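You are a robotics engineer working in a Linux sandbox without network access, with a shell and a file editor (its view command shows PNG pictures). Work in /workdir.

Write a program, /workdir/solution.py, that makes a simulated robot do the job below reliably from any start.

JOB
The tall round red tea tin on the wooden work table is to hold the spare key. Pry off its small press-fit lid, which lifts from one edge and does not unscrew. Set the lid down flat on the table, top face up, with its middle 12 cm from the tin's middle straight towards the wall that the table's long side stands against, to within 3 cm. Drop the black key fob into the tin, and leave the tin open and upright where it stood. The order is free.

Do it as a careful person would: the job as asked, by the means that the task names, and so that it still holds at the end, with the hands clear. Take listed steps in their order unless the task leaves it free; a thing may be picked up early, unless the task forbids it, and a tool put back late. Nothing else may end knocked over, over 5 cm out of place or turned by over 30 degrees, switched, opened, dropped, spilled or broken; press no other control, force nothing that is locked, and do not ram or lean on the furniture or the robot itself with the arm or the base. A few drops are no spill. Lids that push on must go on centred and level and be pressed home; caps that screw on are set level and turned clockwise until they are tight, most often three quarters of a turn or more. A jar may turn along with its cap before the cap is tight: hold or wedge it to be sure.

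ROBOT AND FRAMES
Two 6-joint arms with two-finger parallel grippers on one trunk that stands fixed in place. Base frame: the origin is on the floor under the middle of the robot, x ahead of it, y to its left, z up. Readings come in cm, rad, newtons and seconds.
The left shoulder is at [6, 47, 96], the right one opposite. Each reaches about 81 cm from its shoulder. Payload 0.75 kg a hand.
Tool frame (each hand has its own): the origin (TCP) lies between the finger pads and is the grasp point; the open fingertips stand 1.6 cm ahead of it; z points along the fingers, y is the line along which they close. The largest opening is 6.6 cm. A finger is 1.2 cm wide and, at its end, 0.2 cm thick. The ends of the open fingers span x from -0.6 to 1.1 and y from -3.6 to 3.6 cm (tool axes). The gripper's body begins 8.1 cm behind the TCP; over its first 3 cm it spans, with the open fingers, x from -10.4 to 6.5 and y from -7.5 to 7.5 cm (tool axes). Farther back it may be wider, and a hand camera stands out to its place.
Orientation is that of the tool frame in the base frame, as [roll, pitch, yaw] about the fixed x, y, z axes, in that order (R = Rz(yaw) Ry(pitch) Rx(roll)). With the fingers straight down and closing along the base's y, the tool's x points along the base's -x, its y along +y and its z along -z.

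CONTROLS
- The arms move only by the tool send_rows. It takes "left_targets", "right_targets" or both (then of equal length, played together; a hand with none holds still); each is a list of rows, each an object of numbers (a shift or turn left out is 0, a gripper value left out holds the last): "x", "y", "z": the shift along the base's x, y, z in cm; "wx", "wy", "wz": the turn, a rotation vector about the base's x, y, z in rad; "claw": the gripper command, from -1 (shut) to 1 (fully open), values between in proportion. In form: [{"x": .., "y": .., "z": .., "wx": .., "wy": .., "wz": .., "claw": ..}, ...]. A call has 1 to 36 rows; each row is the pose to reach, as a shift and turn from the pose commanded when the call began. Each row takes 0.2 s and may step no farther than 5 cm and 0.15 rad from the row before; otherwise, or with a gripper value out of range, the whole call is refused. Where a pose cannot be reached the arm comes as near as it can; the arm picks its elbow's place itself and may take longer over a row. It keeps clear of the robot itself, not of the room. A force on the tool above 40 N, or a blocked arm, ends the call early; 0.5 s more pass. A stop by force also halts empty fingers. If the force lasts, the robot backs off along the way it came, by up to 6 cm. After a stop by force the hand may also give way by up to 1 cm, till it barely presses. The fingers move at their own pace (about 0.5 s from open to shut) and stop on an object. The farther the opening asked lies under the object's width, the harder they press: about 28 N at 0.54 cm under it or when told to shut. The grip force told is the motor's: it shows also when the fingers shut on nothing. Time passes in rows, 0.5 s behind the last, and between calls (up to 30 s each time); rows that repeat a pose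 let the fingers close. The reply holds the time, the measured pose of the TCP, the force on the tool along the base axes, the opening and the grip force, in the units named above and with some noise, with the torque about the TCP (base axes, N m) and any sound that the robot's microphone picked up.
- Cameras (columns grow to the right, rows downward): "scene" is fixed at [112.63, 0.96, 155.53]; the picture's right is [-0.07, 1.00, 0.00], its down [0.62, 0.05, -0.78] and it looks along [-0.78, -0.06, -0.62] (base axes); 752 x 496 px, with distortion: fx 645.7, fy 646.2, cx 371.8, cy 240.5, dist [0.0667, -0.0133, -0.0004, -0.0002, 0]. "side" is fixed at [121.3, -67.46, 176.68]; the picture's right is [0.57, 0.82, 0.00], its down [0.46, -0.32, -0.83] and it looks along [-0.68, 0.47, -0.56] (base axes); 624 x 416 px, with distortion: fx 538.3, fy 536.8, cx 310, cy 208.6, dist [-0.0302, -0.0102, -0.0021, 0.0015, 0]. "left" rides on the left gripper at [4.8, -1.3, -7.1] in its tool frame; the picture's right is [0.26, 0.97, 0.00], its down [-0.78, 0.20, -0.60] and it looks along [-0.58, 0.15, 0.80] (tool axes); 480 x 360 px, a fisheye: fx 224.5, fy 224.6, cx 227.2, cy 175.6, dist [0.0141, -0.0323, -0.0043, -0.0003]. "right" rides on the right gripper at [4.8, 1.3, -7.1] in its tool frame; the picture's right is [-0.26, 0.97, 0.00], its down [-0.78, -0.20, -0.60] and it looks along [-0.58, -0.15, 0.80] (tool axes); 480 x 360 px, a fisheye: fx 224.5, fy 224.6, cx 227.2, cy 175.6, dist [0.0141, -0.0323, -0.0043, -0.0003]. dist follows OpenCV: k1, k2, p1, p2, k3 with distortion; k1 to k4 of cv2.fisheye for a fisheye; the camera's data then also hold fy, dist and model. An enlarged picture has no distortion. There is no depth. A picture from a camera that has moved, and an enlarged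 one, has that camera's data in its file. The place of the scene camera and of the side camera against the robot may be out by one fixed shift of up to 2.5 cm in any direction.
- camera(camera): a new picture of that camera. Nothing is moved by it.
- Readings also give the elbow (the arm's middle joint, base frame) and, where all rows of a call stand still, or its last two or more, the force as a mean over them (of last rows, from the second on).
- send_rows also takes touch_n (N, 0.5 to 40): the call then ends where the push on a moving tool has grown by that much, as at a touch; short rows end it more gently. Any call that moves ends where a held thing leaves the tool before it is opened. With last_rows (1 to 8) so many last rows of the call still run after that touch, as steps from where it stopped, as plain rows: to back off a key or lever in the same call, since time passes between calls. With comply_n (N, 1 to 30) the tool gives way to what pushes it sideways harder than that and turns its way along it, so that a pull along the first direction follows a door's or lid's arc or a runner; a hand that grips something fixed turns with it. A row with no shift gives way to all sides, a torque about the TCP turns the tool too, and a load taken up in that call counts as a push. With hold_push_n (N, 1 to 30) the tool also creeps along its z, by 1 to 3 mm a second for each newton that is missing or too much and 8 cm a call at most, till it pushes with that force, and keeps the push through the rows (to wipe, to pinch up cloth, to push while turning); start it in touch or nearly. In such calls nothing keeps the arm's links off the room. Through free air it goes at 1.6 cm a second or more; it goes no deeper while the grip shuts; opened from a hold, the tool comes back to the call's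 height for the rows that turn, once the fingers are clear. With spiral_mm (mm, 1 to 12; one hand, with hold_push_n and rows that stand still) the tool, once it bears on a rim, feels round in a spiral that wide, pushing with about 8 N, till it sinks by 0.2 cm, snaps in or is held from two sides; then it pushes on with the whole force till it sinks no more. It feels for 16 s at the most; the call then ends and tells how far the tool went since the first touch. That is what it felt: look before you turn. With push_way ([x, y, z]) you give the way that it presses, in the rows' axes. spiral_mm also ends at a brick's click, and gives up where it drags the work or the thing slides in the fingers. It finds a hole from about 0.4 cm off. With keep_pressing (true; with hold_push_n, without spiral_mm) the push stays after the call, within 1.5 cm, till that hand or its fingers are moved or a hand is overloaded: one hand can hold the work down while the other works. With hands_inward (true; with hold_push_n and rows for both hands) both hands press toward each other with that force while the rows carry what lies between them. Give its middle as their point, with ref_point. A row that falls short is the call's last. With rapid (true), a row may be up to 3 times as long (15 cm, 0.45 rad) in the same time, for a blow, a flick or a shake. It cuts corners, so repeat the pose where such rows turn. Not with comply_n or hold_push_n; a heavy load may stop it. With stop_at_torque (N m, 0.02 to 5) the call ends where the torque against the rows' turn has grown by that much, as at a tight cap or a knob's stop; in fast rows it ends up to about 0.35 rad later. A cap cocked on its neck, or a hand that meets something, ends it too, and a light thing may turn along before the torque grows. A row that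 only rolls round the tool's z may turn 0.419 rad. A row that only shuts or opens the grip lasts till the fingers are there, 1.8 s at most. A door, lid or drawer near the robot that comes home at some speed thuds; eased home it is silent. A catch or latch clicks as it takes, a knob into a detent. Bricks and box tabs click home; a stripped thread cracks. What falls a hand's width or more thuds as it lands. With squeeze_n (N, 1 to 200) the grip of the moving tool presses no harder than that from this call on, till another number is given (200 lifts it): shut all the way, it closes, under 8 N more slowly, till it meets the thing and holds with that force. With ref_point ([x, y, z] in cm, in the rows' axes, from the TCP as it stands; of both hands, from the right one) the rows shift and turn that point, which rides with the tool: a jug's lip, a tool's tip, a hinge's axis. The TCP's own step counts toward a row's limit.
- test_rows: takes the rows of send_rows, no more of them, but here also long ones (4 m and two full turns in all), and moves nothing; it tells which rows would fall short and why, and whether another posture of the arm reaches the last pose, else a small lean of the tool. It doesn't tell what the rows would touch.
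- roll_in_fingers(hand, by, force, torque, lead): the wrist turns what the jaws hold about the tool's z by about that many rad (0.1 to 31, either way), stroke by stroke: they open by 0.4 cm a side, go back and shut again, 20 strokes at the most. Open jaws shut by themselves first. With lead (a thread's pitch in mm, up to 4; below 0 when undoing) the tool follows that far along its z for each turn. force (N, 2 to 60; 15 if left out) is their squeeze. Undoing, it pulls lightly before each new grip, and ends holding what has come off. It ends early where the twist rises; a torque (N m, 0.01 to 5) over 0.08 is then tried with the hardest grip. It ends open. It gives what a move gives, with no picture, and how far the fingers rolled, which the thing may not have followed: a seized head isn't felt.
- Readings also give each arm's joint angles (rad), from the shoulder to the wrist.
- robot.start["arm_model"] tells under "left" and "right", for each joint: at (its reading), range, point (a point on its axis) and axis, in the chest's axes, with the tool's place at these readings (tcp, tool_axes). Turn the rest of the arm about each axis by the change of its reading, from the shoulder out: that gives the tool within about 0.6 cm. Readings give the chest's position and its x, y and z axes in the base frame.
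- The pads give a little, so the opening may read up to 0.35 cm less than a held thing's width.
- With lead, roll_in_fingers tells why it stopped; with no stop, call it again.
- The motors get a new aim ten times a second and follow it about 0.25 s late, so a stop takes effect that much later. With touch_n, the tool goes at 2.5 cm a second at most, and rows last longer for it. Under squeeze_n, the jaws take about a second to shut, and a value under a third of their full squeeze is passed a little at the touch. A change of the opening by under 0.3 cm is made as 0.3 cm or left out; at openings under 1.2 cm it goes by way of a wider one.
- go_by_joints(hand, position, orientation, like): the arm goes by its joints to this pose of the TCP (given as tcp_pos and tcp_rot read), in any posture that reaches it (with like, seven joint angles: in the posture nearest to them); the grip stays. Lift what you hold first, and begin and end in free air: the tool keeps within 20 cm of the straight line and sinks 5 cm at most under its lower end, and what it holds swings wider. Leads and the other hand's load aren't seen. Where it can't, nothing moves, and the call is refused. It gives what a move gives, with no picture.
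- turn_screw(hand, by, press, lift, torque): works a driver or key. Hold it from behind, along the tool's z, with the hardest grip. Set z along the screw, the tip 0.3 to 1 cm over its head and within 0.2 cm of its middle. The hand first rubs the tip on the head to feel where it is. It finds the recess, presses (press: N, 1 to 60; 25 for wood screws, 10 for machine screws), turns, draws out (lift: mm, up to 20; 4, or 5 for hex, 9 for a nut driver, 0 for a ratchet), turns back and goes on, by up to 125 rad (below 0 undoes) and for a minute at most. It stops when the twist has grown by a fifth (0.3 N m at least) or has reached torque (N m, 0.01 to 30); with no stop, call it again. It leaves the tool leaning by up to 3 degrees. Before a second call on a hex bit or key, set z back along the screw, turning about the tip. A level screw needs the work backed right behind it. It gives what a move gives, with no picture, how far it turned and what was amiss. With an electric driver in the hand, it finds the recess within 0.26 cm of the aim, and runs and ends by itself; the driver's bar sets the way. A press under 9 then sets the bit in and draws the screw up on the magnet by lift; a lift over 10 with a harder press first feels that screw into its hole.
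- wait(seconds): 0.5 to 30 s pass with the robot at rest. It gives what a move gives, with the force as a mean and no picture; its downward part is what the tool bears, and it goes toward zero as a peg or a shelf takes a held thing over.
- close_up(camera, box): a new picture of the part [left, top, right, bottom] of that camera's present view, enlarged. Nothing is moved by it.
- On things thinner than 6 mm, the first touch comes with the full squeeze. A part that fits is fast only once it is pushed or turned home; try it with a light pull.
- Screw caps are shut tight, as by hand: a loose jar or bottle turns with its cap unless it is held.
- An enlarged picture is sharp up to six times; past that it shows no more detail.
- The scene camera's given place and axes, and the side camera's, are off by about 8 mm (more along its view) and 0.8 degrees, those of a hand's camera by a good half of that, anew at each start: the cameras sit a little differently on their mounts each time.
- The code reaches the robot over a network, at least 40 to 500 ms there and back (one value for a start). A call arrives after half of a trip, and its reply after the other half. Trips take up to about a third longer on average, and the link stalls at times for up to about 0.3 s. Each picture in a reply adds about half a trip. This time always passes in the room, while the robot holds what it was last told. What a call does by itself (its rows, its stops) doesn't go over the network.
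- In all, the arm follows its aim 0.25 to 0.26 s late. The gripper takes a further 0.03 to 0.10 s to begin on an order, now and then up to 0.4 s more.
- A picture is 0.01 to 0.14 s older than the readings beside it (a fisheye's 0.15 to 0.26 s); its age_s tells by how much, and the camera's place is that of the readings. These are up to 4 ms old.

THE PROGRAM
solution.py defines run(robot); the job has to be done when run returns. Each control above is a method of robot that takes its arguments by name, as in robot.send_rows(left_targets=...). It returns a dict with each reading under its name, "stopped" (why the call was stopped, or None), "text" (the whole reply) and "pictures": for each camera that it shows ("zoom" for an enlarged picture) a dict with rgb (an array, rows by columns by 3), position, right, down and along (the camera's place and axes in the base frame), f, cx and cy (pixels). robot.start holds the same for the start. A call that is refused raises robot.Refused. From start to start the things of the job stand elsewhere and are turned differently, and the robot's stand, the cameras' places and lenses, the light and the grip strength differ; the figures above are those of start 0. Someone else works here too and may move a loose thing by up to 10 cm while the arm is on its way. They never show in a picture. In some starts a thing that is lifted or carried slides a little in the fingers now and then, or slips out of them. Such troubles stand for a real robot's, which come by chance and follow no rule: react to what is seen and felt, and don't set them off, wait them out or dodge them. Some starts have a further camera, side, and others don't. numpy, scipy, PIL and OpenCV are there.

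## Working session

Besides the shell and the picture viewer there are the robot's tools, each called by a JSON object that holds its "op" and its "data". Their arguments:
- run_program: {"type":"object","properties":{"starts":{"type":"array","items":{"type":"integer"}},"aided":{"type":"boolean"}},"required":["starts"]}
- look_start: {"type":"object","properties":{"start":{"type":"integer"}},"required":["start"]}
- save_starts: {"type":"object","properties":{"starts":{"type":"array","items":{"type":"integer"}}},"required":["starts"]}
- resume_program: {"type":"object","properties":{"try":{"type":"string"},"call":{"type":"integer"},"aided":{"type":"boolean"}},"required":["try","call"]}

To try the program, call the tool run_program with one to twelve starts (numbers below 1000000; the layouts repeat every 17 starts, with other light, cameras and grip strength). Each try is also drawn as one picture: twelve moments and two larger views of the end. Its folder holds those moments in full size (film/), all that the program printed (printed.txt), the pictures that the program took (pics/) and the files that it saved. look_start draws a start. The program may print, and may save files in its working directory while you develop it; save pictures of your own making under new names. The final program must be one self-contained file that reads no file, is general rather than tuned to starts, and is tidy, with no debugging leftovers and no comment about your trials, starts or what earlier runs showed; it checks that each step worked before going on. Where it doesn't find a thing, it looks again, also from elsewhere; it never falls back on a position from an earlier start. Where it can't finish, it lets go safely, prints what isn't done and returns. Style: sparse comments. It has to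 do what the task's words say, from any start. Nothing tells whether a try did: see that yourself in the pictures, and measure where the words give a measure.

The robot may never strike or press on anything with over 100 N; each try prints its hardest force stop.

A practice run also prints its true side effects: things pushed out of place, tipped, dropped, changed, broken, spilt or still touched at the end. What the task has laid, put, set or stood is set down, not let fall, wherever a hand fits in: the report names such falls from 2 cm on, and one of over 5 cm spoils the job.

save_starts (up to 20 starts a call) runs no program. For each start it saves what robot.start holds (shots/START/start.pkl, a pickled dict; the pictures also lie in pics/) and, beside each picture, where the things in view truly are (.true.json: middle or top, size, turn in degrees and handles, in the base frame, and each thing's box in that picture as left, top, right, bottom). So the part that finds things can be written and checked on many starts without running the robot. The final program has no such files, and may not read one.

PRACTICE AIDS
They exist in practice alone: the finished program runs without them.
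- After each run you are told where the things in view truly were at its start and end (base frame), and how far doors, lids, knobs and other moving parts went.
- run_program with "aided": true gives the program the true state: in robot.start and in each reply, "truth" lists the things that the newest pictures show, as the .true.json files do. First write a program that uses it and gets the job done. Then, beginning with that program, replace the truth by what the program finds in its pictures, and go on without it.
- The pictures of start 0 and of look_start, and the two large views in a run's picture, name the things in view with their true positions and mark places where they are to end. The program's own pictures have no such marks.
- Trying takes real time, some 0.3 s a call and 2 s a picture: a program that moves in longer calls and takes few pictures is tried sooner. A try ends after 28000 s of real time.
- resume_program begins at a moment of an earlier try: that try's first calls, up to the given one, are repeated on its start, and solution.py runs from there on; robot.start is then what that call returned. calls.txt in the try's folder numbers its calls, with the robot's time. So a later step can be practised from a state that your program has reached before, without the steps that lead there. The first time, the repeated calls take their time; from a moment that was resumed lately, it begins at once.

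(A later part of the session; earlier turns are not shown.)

```bash
cd /workdir/dev; cat p_arm2.py p_job.py
```

```text
class Arm:
    """One arm. Its joints have dead play from friction, which every command makes up for."""

    def __init__(self, robot, hand, room):
        self.robot, self.hand, self.room = robot, hand, room
        self.shoulder = np.add(robot.start["arm_model"][hand]["point"][1], robot.start["chest position"])
        self.home = self.shoulder + [24, 0, 20], leaning(0, 0)
        self.other = self.camera = None
        self.load, self.rest = np.zeros((0, 4)), None
        self.unit_play = np.array([2.0, 13.0, 7.0, 3.0, 3.0, 3.5]) * 1e-3
        self.lag, self.side = np.zeros(6), np.zeros(6)
        self.sounds = []
        self.read(robot.start)

    def read(self, reply):
        self.p = np.array(reply[self.hand + "_tcp_pos"], float)
        self.axes = Rotation.from_euler("xyz", reply[self.hand + "_tcp_rot"]).as_matrix()
        self.opening, self.force = reply[self.hand + "_opening"], reply[self.hand + "_wrist_force"]
        self.q = inverse(self.p, self.axes, self.shoulder)
        self.sounds += re.findall(r"\w+", " ".join(re.findall(r"^heard:(.*)", reply["text"], re.MULTILINE)))

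    def balls(self, q, opening=None):
        p, axes, elbow = forward(q, self.shoulder)
        hand = np.r_[hand_balls(self.opening if opening is None else opening), self.load]
        forearm = np.linspace(p - HAND * axes[:, 2], elbow, 7)[1:]
        return np.r_[p + hand[:, :3] @ axes.T, forearm], np.r_[hand[:, 3], [3.5] * 6]

    def clearance(self, q, handling=None):
        """Least distance from anything; the fingers and their load may come near what they are handling."""
        centres, radii = self.balls(q, OPEN if handling else None)
        gaps = self.room.gaps(centres, radii)
        if handling:
            near = np.r_[0:8, len(radii) - 6 - len(self.load):len(radii) - 6]
            gaps[near] = self.room.gaps(centres[near] + 2 * UP, radii[near], ignore=handling)
        others, other_radii = self.other.balls(self.other.q)
        between = np.linalg.norm(centres[:, None] - others, axis=2) - radii[:, None] - other_radii
        return min(gaps.min(), between.min() - 2)

    def strain(self, p, axes, handling=None, allowance=0.0):
        """How near a pose is to the arm's limits and to obstacles; infinite if it can't be taken."""
        reach = np.linalg.norm(p - HAND * axes[:, 2] - self.shoulder)
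        q = inverse(p, axes, self.shoulder)
        slack = np.array([(59.6 + allowance - reach) / 4.5, (reach - 20) / 8, (1.19 - q[1]) / 0.15, (2.85 - abs(q[3])) / 0.6,
                          (q[4] - 0.3) / 0.45, (2.12 - q[4]) / 0.25, (2.85 - abs(q[5])) / 0.5, 1])
        if slack.min() > 0:
            slack[-1] = (self.clearance(q, handling) - 0.8 + allowance) / 2.5
        return 3 * (np.maximum(1 - slack, 0) ** 2).sum() if slack.min() > 0 else np.inf

    def play_factor(self, q):
        p, _, elbow = forward(q, self.shoulder)
        lever = np.linalg.norm((p + elbow - 2 * self.shoulder)[:2])
        return np.array([1, np.clip(0.25 + lever / 85, 0.55, 1.4), 1, 1, 1, 1])

    def send(self, rows, **options):
        reply = self.robot.send_rows(**{self.hand + "_targets": rows}, **options)
        self.read(reply)
        if reply["stopped"]:
            self.lag, self.side = np.zeros(6), np.zeros(6)
            raise Trouble(f"the {self.hand} arm stopped: {reply['stopped']}")

    def nudge(self, shift, spin=(0, 0, 0), about=None):
        """Changes the command as it stands, whatever the arm is pressing on."""
        n = int(max(np.linalg.norm(shift) / 0.6, np.linalg.norm(spin) / 0.025)) + 1
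        rows = [dict(zip(ROW_KEYS, (np.r_[shift, spin] * k / n).tolist())) for k in range(1, n + 1)]
        self.send(rows, **({} if about is None else {"ref_point": (about - self.p).tolist()}))

    def follow(self, path, free=True):
        for first in range(0, len(path), 36):
            part = path[first:first + 36]
            start, lag, last, rows = self.q, self.lag, self.q, []
            p0, axes0, _ = forward(start + lag, self.shoulder)
            for q in part:
                way = np.sign(q - last) * (np.abs(q - last) > 1.5e-3)
                lag = np.where(way == 0, lag, way * np.maximum(self.unit_play * self.play_factor(q), way * lag))
                last = np.where(way == 0, last, q)
                p, axes, _ = forward(q + lag, self.shoulder)
                rows.append(dict(zip(ROW_KEYS, np.r_[p - p0, turn_between(axes0, axes)].tolist())))
            self.send(rows)
            self.note_play(lag + part[-1] - self.q, self.q - start, lag, free and len(path) <= 3)

    def note_play(self, lag, moved, aimed, learn):
        factor = self.play_factor(self.q)
        play = self.unit_play * factor
        sliding = np.abs(moved) > 3e-3
        way = np.sign(aimed)
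        if learn:
            seen = np.where(sliding & (way * self.side < 0) & (way * moved > 0), 0.46 * (play + way * lag), play)
            self.unit_play = np.clip(0.5 * (play + seen) / factor, 1e-3, [0.006, 0.03, 0.018, 0.008, 0.008, 0.008])
            play = self.unit_play * factor
        self.side = np.where(sliding, way, self.side)
        self.lag = np.where(sliding, way * play, np.clip(lag, -2.2 * play - 2e-3, 2.2 * play + 2e-3))

    def line(self, p, axes=None, step=1.2, free=True):
        w = np.zeros(3) if axes is None else turn_between(self.axes, axes)
        n = int(max(np.linalg.norm(p - self.p) / step, np.linalg.norm(w) / 0.06)) + 1
        self.follow([inverse(self.p + (p - self.p) * k / n, turn(w * k / n) @ self.axes, self.shoulder)
                     for k in range(1, n + 1)], free)

    def settle(self, p, axes, within):
        """Goes straight to a pose and corrects what is left of the way; height counts for less."""
        for _ in range(7):
            if np.linalg.norm((p - self.p) * SLACK) < within and np.linalg.norm(turn_between(self.axes, axes)) < 0.025:
                return
            self.line(p, axes)
            if self.force[2] > BEARING and self.p[2] > p[2]:
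                raise Trouble(f"the {self.hand} hand has met something")
        if np.linalg.norm((p - self.p) * SLACK) > within + 0.4:
            raise Trouble(f"the {self.hand} hand does not get to its place")

    def sweep(self, start, end):
        """Joint angles from start to end in steps that make rows of a calm pace."""
        probe = [forward(q, self.shoulder) for q in np.linspace(start, end, 7)]
        n = max(max(np.linalg.norm(b[0] - a[0]) / 2.4, np.linalg.norm(turn_between(a[1], b[1])) / 0.09)
                for a, b in zip(probe, probe[1:]))
        return list(np.linspace(start, end, int(max(6 * n, np.abs(end - start).max() / 0.1)) + 2)[1:])

    def travel(self, p, axes):
        """Goes to a pose through free air, by way of a detour if the direct way is not clear."""
        goal = inverse(p, axes, self.shoulder)
        ends = [(forward(q, self.shoulder)[0], self.clearance(q) - 0.4) for q in (self.q, goal)]

        def clear(q):
            at = forward(q, self.shoulder)[0]
            return self.clearance(q) > min(4.0, *(gap + 0.25 * np.linalg.norm(at - end) for end, gap in ends))

        rng = np.random.default_rng(0)
        for attempt in range(150):
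            stops = [self.q, goal]
            if attempt:
                scatter = rng.normal(size=(2, 3)) * min(attempt / 5, 8) + UP * rng.uniform(2, 22, (2, 1))
                stops[1:1] = [inverse(a + shift, b, self.shoulder)
                              for (a, b), shift in zip([(self.p, self.axes), (p, axes)], scatter)]
                if not all(np.isfinite(self.strain(*forward(q, self.shoulder)[:2])) for q in stops[1:3]):
                    continue
            path = [q for a, b in zip(stops, stops[1:]) for q in self.sweep(a, b)]
            if all(clear(q) for q in path):
                self.follow(path)
                return self.settle(p, axes, within=0.6)
        raise Trouble(f"the {self.hand} arm has no clear way")

    def grip(self, claw):
        self.send([{"claw": claw}] * 3)

    def lower(self, most, way=-UP):
        """Lowers the hand in small steps. Where it stops following them, it eases off and returns True."""
        moves = []
        while sum(moves) < most and len(moves) < 30:
            start = self.p
            self.line(start + 0.35 * way, free=False)
            moves.append((self.p - start) @ way)
            if self.force[2] > BEARING or (self.force[2] > 6 and len(moves) > 1 and sum(moves[-2:]) < 0.25):
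                self.line(self.p - 0.1 * way, free=False)
                return True
        return False

    def release(self):
        self.grip(1)
        self.load, self.rest = np.zeros((0, 4)), None

    def set_down(self):
        """Sets what the hand holds down at its rest."""
        p, axes = self.rest
        self.travel(p + 5 * UP, axes)
        self.settle(p + 1.6 * UP, axes, 0.3)
        self.lower(4)
        self.release()
        self.line(self.p + 6 * UP)

    def park(self):
        holding = self.rest is not None and self.opening > 1
        if not holding and self.opening < OPEN - 0.3:
            self.release()
        if self.clearance(self.q) < 3:
            self.line(self.p + 5 * UP)
        if holding:
            self.set_down()
        if np.linalg.norm(self.p - self.home[0]) > 3:
            self.travel(*self.home)


class Camera:
    """A fixed camera, or that of the given arm. Its views have the robot masked out."""

    def __init__(self, robot, name, arms, arm=None):
        self.robot, self.name, self.arms, self.arm = robot, name, arms, arm
        self.shift = np.zeros(3)
        self.lens = self.mount = None

    def prepare(self):
        """Learns the lens. A hand camera sits a little off its told place, and the fingertips show by how much."""
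        arm, lens = self.arm, View(self.robot.camera(camera=self.name)["pictures"][self.name])
        if arm:
            shape = Shape("fingers", "dark", partial(finger_edges, opening=arm.opening), 5, (1e-4,) * 3)
            fingers = fit(lens, Sighting(shape, arm.p, arm.axes), 1.8)
            if fingers.match < 0.5:
                raise Trouble(f"the {self.name} camera does not show its fingers")
            self.shift = (arm.p - fingers.place) @ arm.axes
            self.mount = (lens.origin - arm.p) @ arm.axes, arm.axes.T @ lens.axes
        self.lens = lens

    def register(self, known):
        """Shifts a fixed camera so that it sees a thing where that is known to be."""
        seen = fit(self.view(known.place, known.shape.radius + 4), known, 5, (0.015, 0.015, 0.001))
        if seen.match > 0.7 and seen.shown > 0.4:
            self.shift += known.place - seen.place

    def view(self, point=None, radius=None):
        """The whole picture, or a close-up of what lies within the radius round the point."""
        arm = self.arm
        if self.lens is None:
            self.prepare()
        if arm:
            self.lens.origin, self.lens.axes = arm.p + arm.axes @ self.mount[0], arm.axes @ self.mount[1]
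        shift = arm.axes @ self.shift if arm else self.shift
        if point is None:
            view = View(self.robot.camera(camera=self.name)["pictures"][self.name])
        else:
            half = np.clip(radius * self.lens.pixels_per_cm(point - shift), 30, 150)
            middle = np.clip(self.lens.project(point - shift), half / 2, self.lens.size - half / 2)
            box = np.clip([middle - half, middle + half], 0, self.lens.size).astype(int).ravel().tolist()
            view = View(self.robot.close_up(camera=self.name, box=box)["pictures"]["zoom"])
        view.origin += shift
        self.mask(view)
        return view

    def mask(self, view):
        for arm in self.arms:
            if arm is self.arm:
                finger = np.r_[FINGER_EDGES.reshape(-1, 3), FINGER_ROOT] + [0, arm.opening / 2, 0]
                for side in (1, -1):
                    view.hide(arm.p + finger * [1, side, 1] @ arm.axes.T)
            else:
                for centre, radius in zip(*arm.balls(arm.q)):
                    view.hide(centre + rings((radius + 0.5, 0))[::4] @ view.axes.T)


def grip_pose(place, frame, way, depth):
    """Tool pose for a way (azimuth, lean, flipped) of gripping, with the fingertips that deep under the place."""
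    axes = leaning(*way)
    lowest = (FINGER_EDGES[1] @ axes[2]).min()
    return place - frame @ (axes @ PAD * LEVEL + (lowest + depth) * UP), frame @ axes


def tilt_of(axes):
    return turn(np.cross(UP, axes[:, 2]))


class Job:
    AZIMUTHS = np.arange(-12, 12) * np.pi / 12

    def __init__(self, robot):
        self.room = Room()
        self.arms = left, right = [Arm(robot, hand, self.room) for hand in ("left", "right")]
        left.other, right.other = right, left
        for arm in self.arms:
            arm.camera = Camera(robot, arm.hand, self.arms, arm)
        self.fixed = [Camera(robot, name, self.arms) for name in ("scene", "side") if name in robot.start["pictures"]]
        self.tin = self.lid = self.fob = self.tin_by_hand = None
        self.opened = self.dropped = False
        self.lid_moves = 0

    # Looking around

    def outlooks(self, thorough):
        """Cameras with their views: the fixed ones, then, if thorough, those of the hands from above the table."""
        for camera in self.fixed:
            if camera not in self.views:
                if self.tin:
                    camera.register(self.tin)
                self.views[camera] = camera.view()
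            yield camera, self.views[camera]
        for (x, inwards), arm in product([(45, 25), (40, 45), (62, 25), (35, 5)] * thorough, self.arms):
            target = np.array([x, arm.shoulder[1] - np.sign(arm.shoulder[1]) * inwards, TABLE_TOP])
            way = unit((target - arm.shoulder) * LEVEL)
            pose = target - 14 * way + 30 * UP, leaning(np.arctan2(way[1], way[0]), 0)
            arm.other.park()
            if np.isfinite(arm.strain(*pose)):
                arm.travel(*pose)
                yield arm.camera, arm.camera.view()

    def find(self, shapes, guesses, thorough=True):
        """The first guess in any view that a close-up bears out as one of the shapes."""
        for camera, view in self.outlooks(thorough):
            loose = 0.06 if camera.arm else 0.015
            reach = [4, 4, 0.5 if self.tin and not camera.arm else 4]
            if self.tin:
                view.hide(self.tin.place + TIN_HULL)
            near = [(place, axes) for place, axes in guesses(view)
                    if min(np.linalg.norm(place - arm.shoulder) for arm in self.arms) < 82]
            for place, axes in near[:3]:
                close = camera.view(place, shapes[0].radius + 4)
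                if self.tin:
                    close.hide(self.tin.place + TIN_HULL)
                for shape in shapes:
                    seen = fit(close, Sighting(shape, place, axes), reach, (loose, loose, shape.turns[2]))
                    if seen.match > 0.78 and seen.shown > 0.5 and seen.doubt < 0.6:
                        if shape.name == "tin" or on_wood(close, seen):
                            return seen

    def survey(self):
        self.views, self.tin = {}, None
        tin = self.find([OPEN_TIN if self.opened else CLOSED_TIN], tin_guesses)
        if tin is None:
            raise Trouble("the tin is not to be seen standing on the table")
        if self.tin_by_hand is not None and np.linalg.norm(self.tin_by_hand - tin.place) < 5:
            tin = tin._replace(place=self.tin_by_hand)
        self.tin = Sighting(tin.shape, tin.place * LEVEL + (TABLE_TOP + TIN_HEIGHT) * UP)
        self.views, self.tin_by_hand = {}, None
        self.room.posts = {"tin": (self.tin.place, TIN_RADIUS, 19)}
        if self.room.wall is None:
            views = [view for _, view in self.outlooks(False)] + [arm.camera.view() for arm in self.arms]
            self.room.wall = find_wall(views, self.tin.place)
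        self.lid = self.opened and self.find([LOOSE_LID], lid_guesses)
        self.fob = self.find(FOBS, fob_guesses, thorough=not self.dropped)
        if self.lid:
            self.room.posts["lid"] = self.lid.place, LID_RADIUS, LID_HEIGHT
        if self.fob:
            self.dropped = False
            self.room.posts["fob"] = self.fob.place + np.outer([-2, 0, 2], self.fob.axes[:, 0]), 1.8, 1.5
        self.park()

    def note_tin(self, seen):
        self.tin, self.tin_by_hand = seen, seen.place
        self.room.posts["tin"] = seen.place, TIN_RADIUS, 19

    def park(self):
        for arm in sorted(self.arms, key=lambda arm: -np.linalg.norm(arm.p - arm.home[0])):
            arm.park()

    def lid_goal(self):
        return (self.tin.place + LID_DISTANCE * self.room.wall[0]) * LEVEL + (TABLE_TOP + LID_HEIGHT / 2) * UP

    # Gripping

    def take(self, arm, seen, pose_for, width, shapes=None):
        """Closes in on a thing under the eye of the hand camera and grips it. Returns its last sighting.
        What lies on the table is gripped with the fingertips just above the height at which they feel the table."""
        name, radius = seen.shape.name, seen.shape.radius
        p, axes = pose_for(seen)
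        arm.travel(p - 9 * axes[:, 2], axes)
        view = arm.camera.view(seen.place, radius + 4)
        seen = track(view, seen, 4.5, shapes)
        if name != "tin" and not on_wood(view, seen):
            raise Trouble(f"what lies there is not the {name}")
        for standoff, above, within in ((3.5, 0, 0.5), (0, 0.9 * (name != "tin"), 0.22)):
            for _ in range(4):
                p, axes = pose_for(seen)
                if np.isinf(arm.strain(p, axes, name, allowance=0.7)):
                    raise Trouble(f"the {name} cannot be taken this way")
                way = (p - standoff * axes[:, 2] + above * UP - arm.p) @ tilt_of(seen.axes)
                if np.linalg.norm(way * SLACK) < within:
                    break
                arm.settle(arm.p + way, axes, within * 0.7)
                seen = track(arm.camera.view(seen.place, radius), seen, 1.5, shapes)
        if above and arm.lower(2.2):
            arm.line(arm.p + 0.2 * UP)
        arm.grip(-1)
        if abs(arm.opening - width) > 0.5:
            raise Trouble(f"the fingers have missed the {name}")
        return seen

    # The lid

    def lid_landing(self, arm, goal, lean, flipped):
        """Cost and tool pose of the best way to lay the held lid at the goal."""
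        poses = [grip_pose(goal, np.eye(3), (azimuth, lean, flipped), LID_GRIP) for azimuth in self.AZIMUTHS]
        costs = [arm.strain(p, axes, "lid") for p, axes in poses]
        costs = [cost + arm.strain(p + 10 * UP, axes, "lid") if np.isfinite(cost) else cost
                 for cost, (p, axes) in zip(costs, poses)]
        return costs, poses

    def plan_lid(self, place, handling, goal):
        best, least = None, np.inf
        for arm, lean, flipped in product(self.arms, (0, 0.2, 0.35, 0.5, 0.65, 0.8), (False, True)):
            if lean ** 2 + 0.2 * flipped >= least:
                continue
            costs, landings = self.lid_landing(arm, goal, lean, flipped)
            if np.isinf(min(costs)):
                continue
            for azimuth in self.AZIMUTHS:
                p, axes = grip_pose(place, np.eye(3), (azimuth, lean, flipped), LID_GRIP)
                cost = lean ** 2 + 0.2 * flipped + arm.strain(p, axes, handling)
                if cost < least:
                    cost += arm.strain(p + 4 * UP, axes, handling) + arm.strain(p - 9 * axes[:, 2], axes) / 2
                    start = inverse(p, axes, arm.shoulder)
                    totals = [cost + c + 0.03 * np.abs(inverse(*landing, arm.shoulder) - start).sum()
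                              for c, landing in zip(costs, landings)]
                    if min(totals) < least:
                        best, least = (arm, (azimuth, lean, flipped), self.AZIMUTHS[np.argmin(totals)]), min(totals)
        if best is None:
            raise Trouble("neither arm can take the lid to its place")
        return best

    def open_tin(self):
        arm, way, last_azimuth = self.plan_lid(self.tin.place + LID_SEAT * UP, "tin", self.lid_goal())
        arm.sounds = []
        self.note_tin(self.take(arm, self.tin, lambda seen: grip_pose(
            seen.place + LID_SEAT * seen.axes[:, 2], seen.axes, way, LID_GRIP), 5.3))
        p, axes, height = arm.p, arm.axes, self.tin.place[2]
        lid = (self.tin.place + LID_SEAT * self.tin.axes[:, 2] - p) @ axes
        popped = self.pry(arm)
        arm.line(arm.p + UP, step=0.4, free=False)
        arm.settle(p + 3 * UP, axes, 0.4)
        view = arm.camera.view(self.tin.place - 2 * UP, 7)
        view.hide(arm.p + arm.axes @ lid + LID, margin=10)
        tin = fit(view, self.tin._replace(shape=OPEN_TIN), 2)
        if tin.match > 0.6 and tin.doubt < 0.5 and abs(tin.place[2] - height) < 1.2:
            self.note_tin(tin)
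        elif not popped:
            arm.settle(p + UP, axes, 0.3)
            arm.lower(2.5)
            raise Trouble("the lid does not come off")
        self.opened = True
        arm.load, arm.rest = np.array([[*lid, 3.0]]), self.lid_rest((last_azimuth, *way[1:]), height - TIN_HEIGHT)
        arm.set_down()

    def pry(self, arm):
        """Tips the gripped lid so that one edge lifts. Meanwhile the hand bears down and works against any drift,
        which keeps the tin standing in its place. Returns whether the lid was heard to come loose."""
        def loose():
            return [sound for sound in arm.sounds if sound in ("pop", "snap")][-1:] == ["pop"]

        mouth, axes = self.tin.place, arm.axes
        pivot = (mouth - arm.p) @ axes
        hinge = unit(np.cross(axes[:, 1], UP))
        hinge *= min((1, -1), key=lambda side: arm.strain(arm.p, turn(0.25 * side * hinge) @ axes, "tin"))
        for way, press in ((hinge, 22), (-hinge, 25), (hinge, 28)):
            shifted, turned = np.zeros(3), 0.0
            while not loose() and turned < 0.4 and turn_between(axes, arm.axes) @ way < 0.27:
                at = arm.p + arm.axes @ pivot
                deeper = arm.force[2] < press and shifted[2] > -7
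                shift = np.clip(mouth - at, -0.6, 0.6) * LEVEL - 0.5 * deeper * UP
                angle = 0.03 * (turned > 0 or not deeper or arm.force[2] > press - 3)
                arm.nudge(shift, angle * way, at)
                shifted, turned = shifted + shift, turned + angle
            if shifted.any():
                arm.nudge(-shifted, -(0.8 if loose() else 1) * turned * way, arm.p + arm.axes @ pivot)
        return loose()

    def lid_rest(self, way, table):
        return grip_pose(self.lid_goal() * LEVEL + (table + LID_HEIGHT / 2) * UP, np.eye(3), way, LID_GRIP)

    def move_lid(self):
        arm, way, last_azimuth = self.plan_lid(self.lid.place, "lid", self.lid_goal())
        self.lid_moves += 1
        lid = self.take(arm, self.lid, lambda seen: grip_pose(seen.place, seen.axes, way, LID_GRIP), 5.3)
        del self.room.posts["lid"]
        arm.load = np.array([[*(lid.place - arm.p) @ arm.axes, 3.0]])
        arm.rest = self.lid_rest((last_azimuth, *way[1:]), lid.place[2] - LID_HEIGHT / 2)
        arm.line(arm.p + 4 * UP)
        arm.set_down()

    # The fob

    def fob_grip(self, seen, way):
        """The fob is taken behind its middle; the end towards which the fingers lean goes in first."""
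        return grip_pose(seen.place - FOB_GRIP[0] * np.cos(way[0]) * seen.axes[:, 0], seen.axes, way, FOB_GRIP[1])

    def plan_insertion(self, arm, tip, lead):
        """Cost and tool axes for lowering the fob into the mouth; its tip and the way it points are in tool axes."""
        best = np.inf, None
        upright = rot_y(np.pi - np.arctan2(lead[0], lead[2]))
        for azimuth, slant in product(self.AZIMUTHS, (0, -0.15, 0.15)):
            axes = rot_z(azimuth) @ rot_y(slant) @ upright
            p = self.tin.place - axes @ tip
            cost = 25 * slant ** 2 + arm.strain(p - FOB_DEPTH * UP, axes, "tin")
            if cost < best[0]:
                cost += arm.strain(p + 5 * UP, axes, "tin") + 0.02 * np.abs(inverse(p, axes, arm.shoulder)[3:]).sum()
                best = min(best, (cost, axes), key=lambda option: option[0])
        return best

    def plan_fob(self):
        best, least = None, np.inf
        for arm, azimuth, lean, flipped in product(self.arms, (0, np.pi), (0.1, 0.2, 0.3, 0.4, 0.5), (True, False)):
            p, axes = self.fob_grip(self.fob, (azimuth, lean, flipped))
            cost = arm.strain(p, axes, "fob") + 3 * (lean - 0.3) ** 2
            if cost < least:
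                lead = np.cos(azimuth) * self.fob.axes[:, 0]
                cost += arm.strain(p - 9 * axes[:, 2], axes) / 2
                cost += self.plan_insertion(arm, (self.fob.place + FOB_HALF[0] * lead - p) @ axes, lead @ axes)[0]
            if cost < least:
                best, least = (arm, (azimuth, lean, flipped)), cost
        return best

    def drop_fob(self):
        plan = self.plan_fob()
        if plan is None:
            raise Trouble("neither arm can take the fob to the tin")
        arm, way = plan
        fob = self.take(arm, self.fob, partial(self.fob_grip, way=way), 3.3, FOBS)
        del self.room.posts["fob"]
        arm.rest = arm.p, arm.axes
        held = (fob.place - arm.p) @ arm.axes * [1, 0, 1], arm.axes.T @ fob.axes @ rot_z(way[0])
        shape = fob.shape._replace(edges=partial(fob.shape.edges, held=True), turns=(0.06, 0.25, 0.05))

        def look_at_fob(view):
            seen = track(view, Sighting(shape, arm.p + arm.axes @ held[0], arm.axes @ held[1]), 1.5)
            view.hide(seen.place + FOB @ seen.axes.T)
            return (seen.place - arm.p) @ arm.axes, arm.axes.T @ seen.axes

        arm.line(arm.p + 4 * UP)
        held = look_at_fob(arm.camera.view(arm.p + arm.axes @ held[0], 6))
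        arm.load = np.array([[*held[0] + x * held[1][:, 0], 1.8] for x in (-4.5, -2, 0, 2, 4.5)])
        _, axes = self.plan_insertion(arm, held[0] + FOB_HALF[0] * held[1][:, 0], held[1][:, 0])
        if axes is None:
            raise Trouble("the fob cannot be brought over the tin")
        arm.travel(self.tin.place + 5 * UP - axes @ (held[0] + FOB_HALF[0] * held[1][:, 0]), axes)
        tin, reach = self.tin, 3.5
        for _ in range(16):
            view = arm.camera.view(0.5 * tin.place + 0.5 * (arm.p + arm.axes @ held[0]), 8)
            held = look_at_fob(view)
            tin, reach = track(view, tin, reach, doubt=reach / 3.5), 1.5
            lead = arm.axes @ held[1][:, 0] @ tin.axes
            tip = (arm.p + arm.axes @ (held[0] + FOB_HALF[0] * held[1][:, 0]) - tin.place) @ tin.axes
            miss = (tip - lead * (tip[2] + FOB_DEPTH / 3) / lead[2]) * LEVEL
            if tip[2] > 1.2 and np.linalg.norm(miss) < 1:
                height = max(tip[2] - 1.5, 0.7)
            elif np.linalg.norm(miss) > 0.3:
                height = max(tip[2], 2.2)
            elif arm.lower(tip[2] + FOB_DEPTH - 0.2, lead):
                arm.line(arm.p - 3 * lead)
                continue
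            else:
                arm.release()
                self.dropped = True
                return arm.line(arm.p + 4 * UP)
            arm.line(arm.p - miss + lead * (height - tip[2]) / lead[2], axes, step=0.5)
        raise Trouble("the fob does not go into the tin's mouth")

    # The whole job

    def undone(self):
        if not self.opened:
            return [("the tin is not open", self.open_tin), ("the fob is not in the tin", None)]
        steps = []
        if not self.dropped:
            steps.append(("the fob is not in the tin", self.fob and self.drop_fob))
        if not self.lid or np.linalg.norm((self.lid.place - self.lid_goal()) * LEVEL) > 1.9 + 0.4 * self.lid_moves:
            steps.append(("the lid is not at its place", self.lid and self.move_lid))
        return steps

    def work(self):
        for _ in range(12):
            try:
                self.park()
                self.survey()
                step = next((step for _, step in self.undone() if step), None)
                if step is None:
                    break
                step()
            except Trouble as trouble:
                print("Trying again:", trouble)
        self.park()
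        print("Not done: " + "; ".join(text for text, _ in self.undone()) if self.undone() else "Done.")


def run(robot):
    Job(robot).work()
```

```bash
cd /workdir/dev; cat tail.py; cat lg.sh; ls /workdir /workdir/runs | head -150
```

```text
# ---- dev logging ----
import time as _time, sys as _sys
np.set_printoptions(precision=2, suppress=True, linewidth=220)
_log = open("log.txt", "w")
_state = {"t": 0, "n": 0, "truth": {}}
def L(*a):
    print("%4d %6.1f" % (_state["n"], _state["t"]), *a, file=_log, flush=True)
def _tr():
    return " ".join("%s%s y%d t%d" % (k, v["centre"], v["yaw"], v["tilt"]) for k, v in _state["truth"].items())
class _Spy:
    def __init__(s, r):
        s._r = r; s.start = r.start; s.Refused = r.Refused
    def __getattr__(s, k):
        f = getattr(s._r, k)
        def g(**kw):
            r = f(**kw); _state["n"] += 1; _state["t"] = r.get("time", _state["t"])
            for t in r.get("truth") or []:
                n = {"round red tea caddy": "T", "round red tea caddy lid": "L", "key fob": "F"}.get(t["name"])
                if n: _state["truth"][n] = t
            if k == "send_rows":
                h = "left" if "left_targets" in kw else "right"; rows = kw[h + "_targets"]
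                L("  rows", h[0], len(rows), np.array([rows[-1].get(c, 0) for c in "xyz"]), rows[-1].get("claw", ""), "->", np.array(r[h + "_tcp_pos"]), np.array(r[h + "_tcp_rot"]),
                  "F", np.round(r[h + "_wrist_force"]), "o", r[h + "_opening"], r["stopped"] or "", *[l for l in r["text"].split("\n") if l.startswith("heard")], _tr() if {_sys._getframe(i).f_code.co_name for i in (3, 4)} & {"pry", "lower", "drop_fob", "open_tin"} else "")
            else:
                L("  pic", k, kw, _tr())
            return r
        return g
_fit0 = fit
def fit(view, guess, reach, turns=None):
    s = _fit0(view, guess, reach, turns)
    name, edges, place = s.shape.name, s.shape.edges, guess.place
    L("  fit", name + ("-" if getattr(edges, "keywords", {}).get("buttons") is False else ""), s.place, "moved", s.place - place, "up", s.axes[:, 2], "s %.2f m %.2f d %.2f" % (s.shown, s.match, s.doubt))
    im = (255 * (view.rgb[:, :, ::-1] / 255.) ** .6).astype(np.uint8).copy(); im[view.free == 0] = im[view.free == 0] * .8 + [30, 0, 0]
    for p, n in edges(view, s.place, s.axes):
        for u in view.project(s.place + p @ s.axes.T)[::2]:
            if np.abs(u).max() < 5000: cv2.circle(im, tuple(np.round(u).astype(int).tolist()), 1, (0, 255, 0), -1)
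    cv2.imwrite("fit%03d_%s_%02d.jpg" % (_state["n"], name[:3], int(s.match * 99)), im, [cv2.IMWRITE_JPEG_QUALITY, 80])
    return s
_ow0 = on_wood
def on_wood(view, seen):
    half = FOB_HALF * [1.3, 1.65, 0] if seen.shape.name == "fob" else (LID_RADIUS + 1.8) * LEVEL
    uv = view.project(seen.place + rings((1, 0)) * half @ seen.axes.T)
    w = sample(woodiness(blur(view.rgb, 2)), uv)[view.sees(uv)]
    r = _ow0(view, seen); L("  fit wood", r, len(w), np.percentile(w, [10, 35, 60]) if len(w) else "")
    return r
def _wrap(cls, name):
    f = getattr(cls, name)
    def g(self, *a, **k):
        L(name); t = _time.process_time()
        try:
            r = f(self, *a, **k)
        except Trouble as e:
            L(name, "TROUBLE", e); raise
        if name.startswith("plan"): L(name, "->", r and (r[0].hand, np.array(r[1], float), r[2:]), "%.1fs" % (_time.process_time() - t))
        if name == "survey": L("survey -> tin", self.tin.place, "lid", self.lid and self.lid.place, "goal", self.lid_goal(), "fob", self.fob and self.fob.place, "wall", self.room.wall[0][:2], round(self.room.wall[1]), "|", _tr())
        return r
    setattr(cls, name, g)
for _n in DEV_WRAP.split():
    if hasattr(Job, _n): _wrap(Job, _n)
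_wrap(Arm, "set_down")
def run(robot):
    Job(_Spy(robot)).work()
#!/bin/bash
# lg.sh RUN [what]
f=/workdir/runs/$1*/log.txt
case "$2" in
 pry) awk '/ pry$/{p=1} /set_down/{p=0} p' $f | grep -v "  pic" | sed 's/ F\[[-0-9., ]*\] y[-0-9]* t[0-9]*//' | cut -c1-190;;
 fit) grep -v -e "  rows" -e "  pic" $f | cut -c1-170;;
 *) grep -e " -> " -e TROUBLE -e heard -e stop $f | grep -v -e "rows.* o [0-9.]* *$" -e "rows.* o [0-9.]*  *T\[" | cut -c1-200;;
esac
/workdir:
dev
ov.py
pics
runs
shots
solution.py
start0

/workdir/runs:
002_start16
003_start2
004_start2
005_start2
006_start2
007_start2
007_start5
008_start5
009_start2
010_start2
011_start12
012_start12
013_start12
014_start17
014_start18
014_start20
014_start21
014_start22
014_start27
015_start21
016_start18
016_start21
016_start23
016_start24
016_start25
016_start26
016_start27
016_start28
017_start29
017_start30
017_start31
017_start32
017_start33
017_start36
017_start40
017_start41
```

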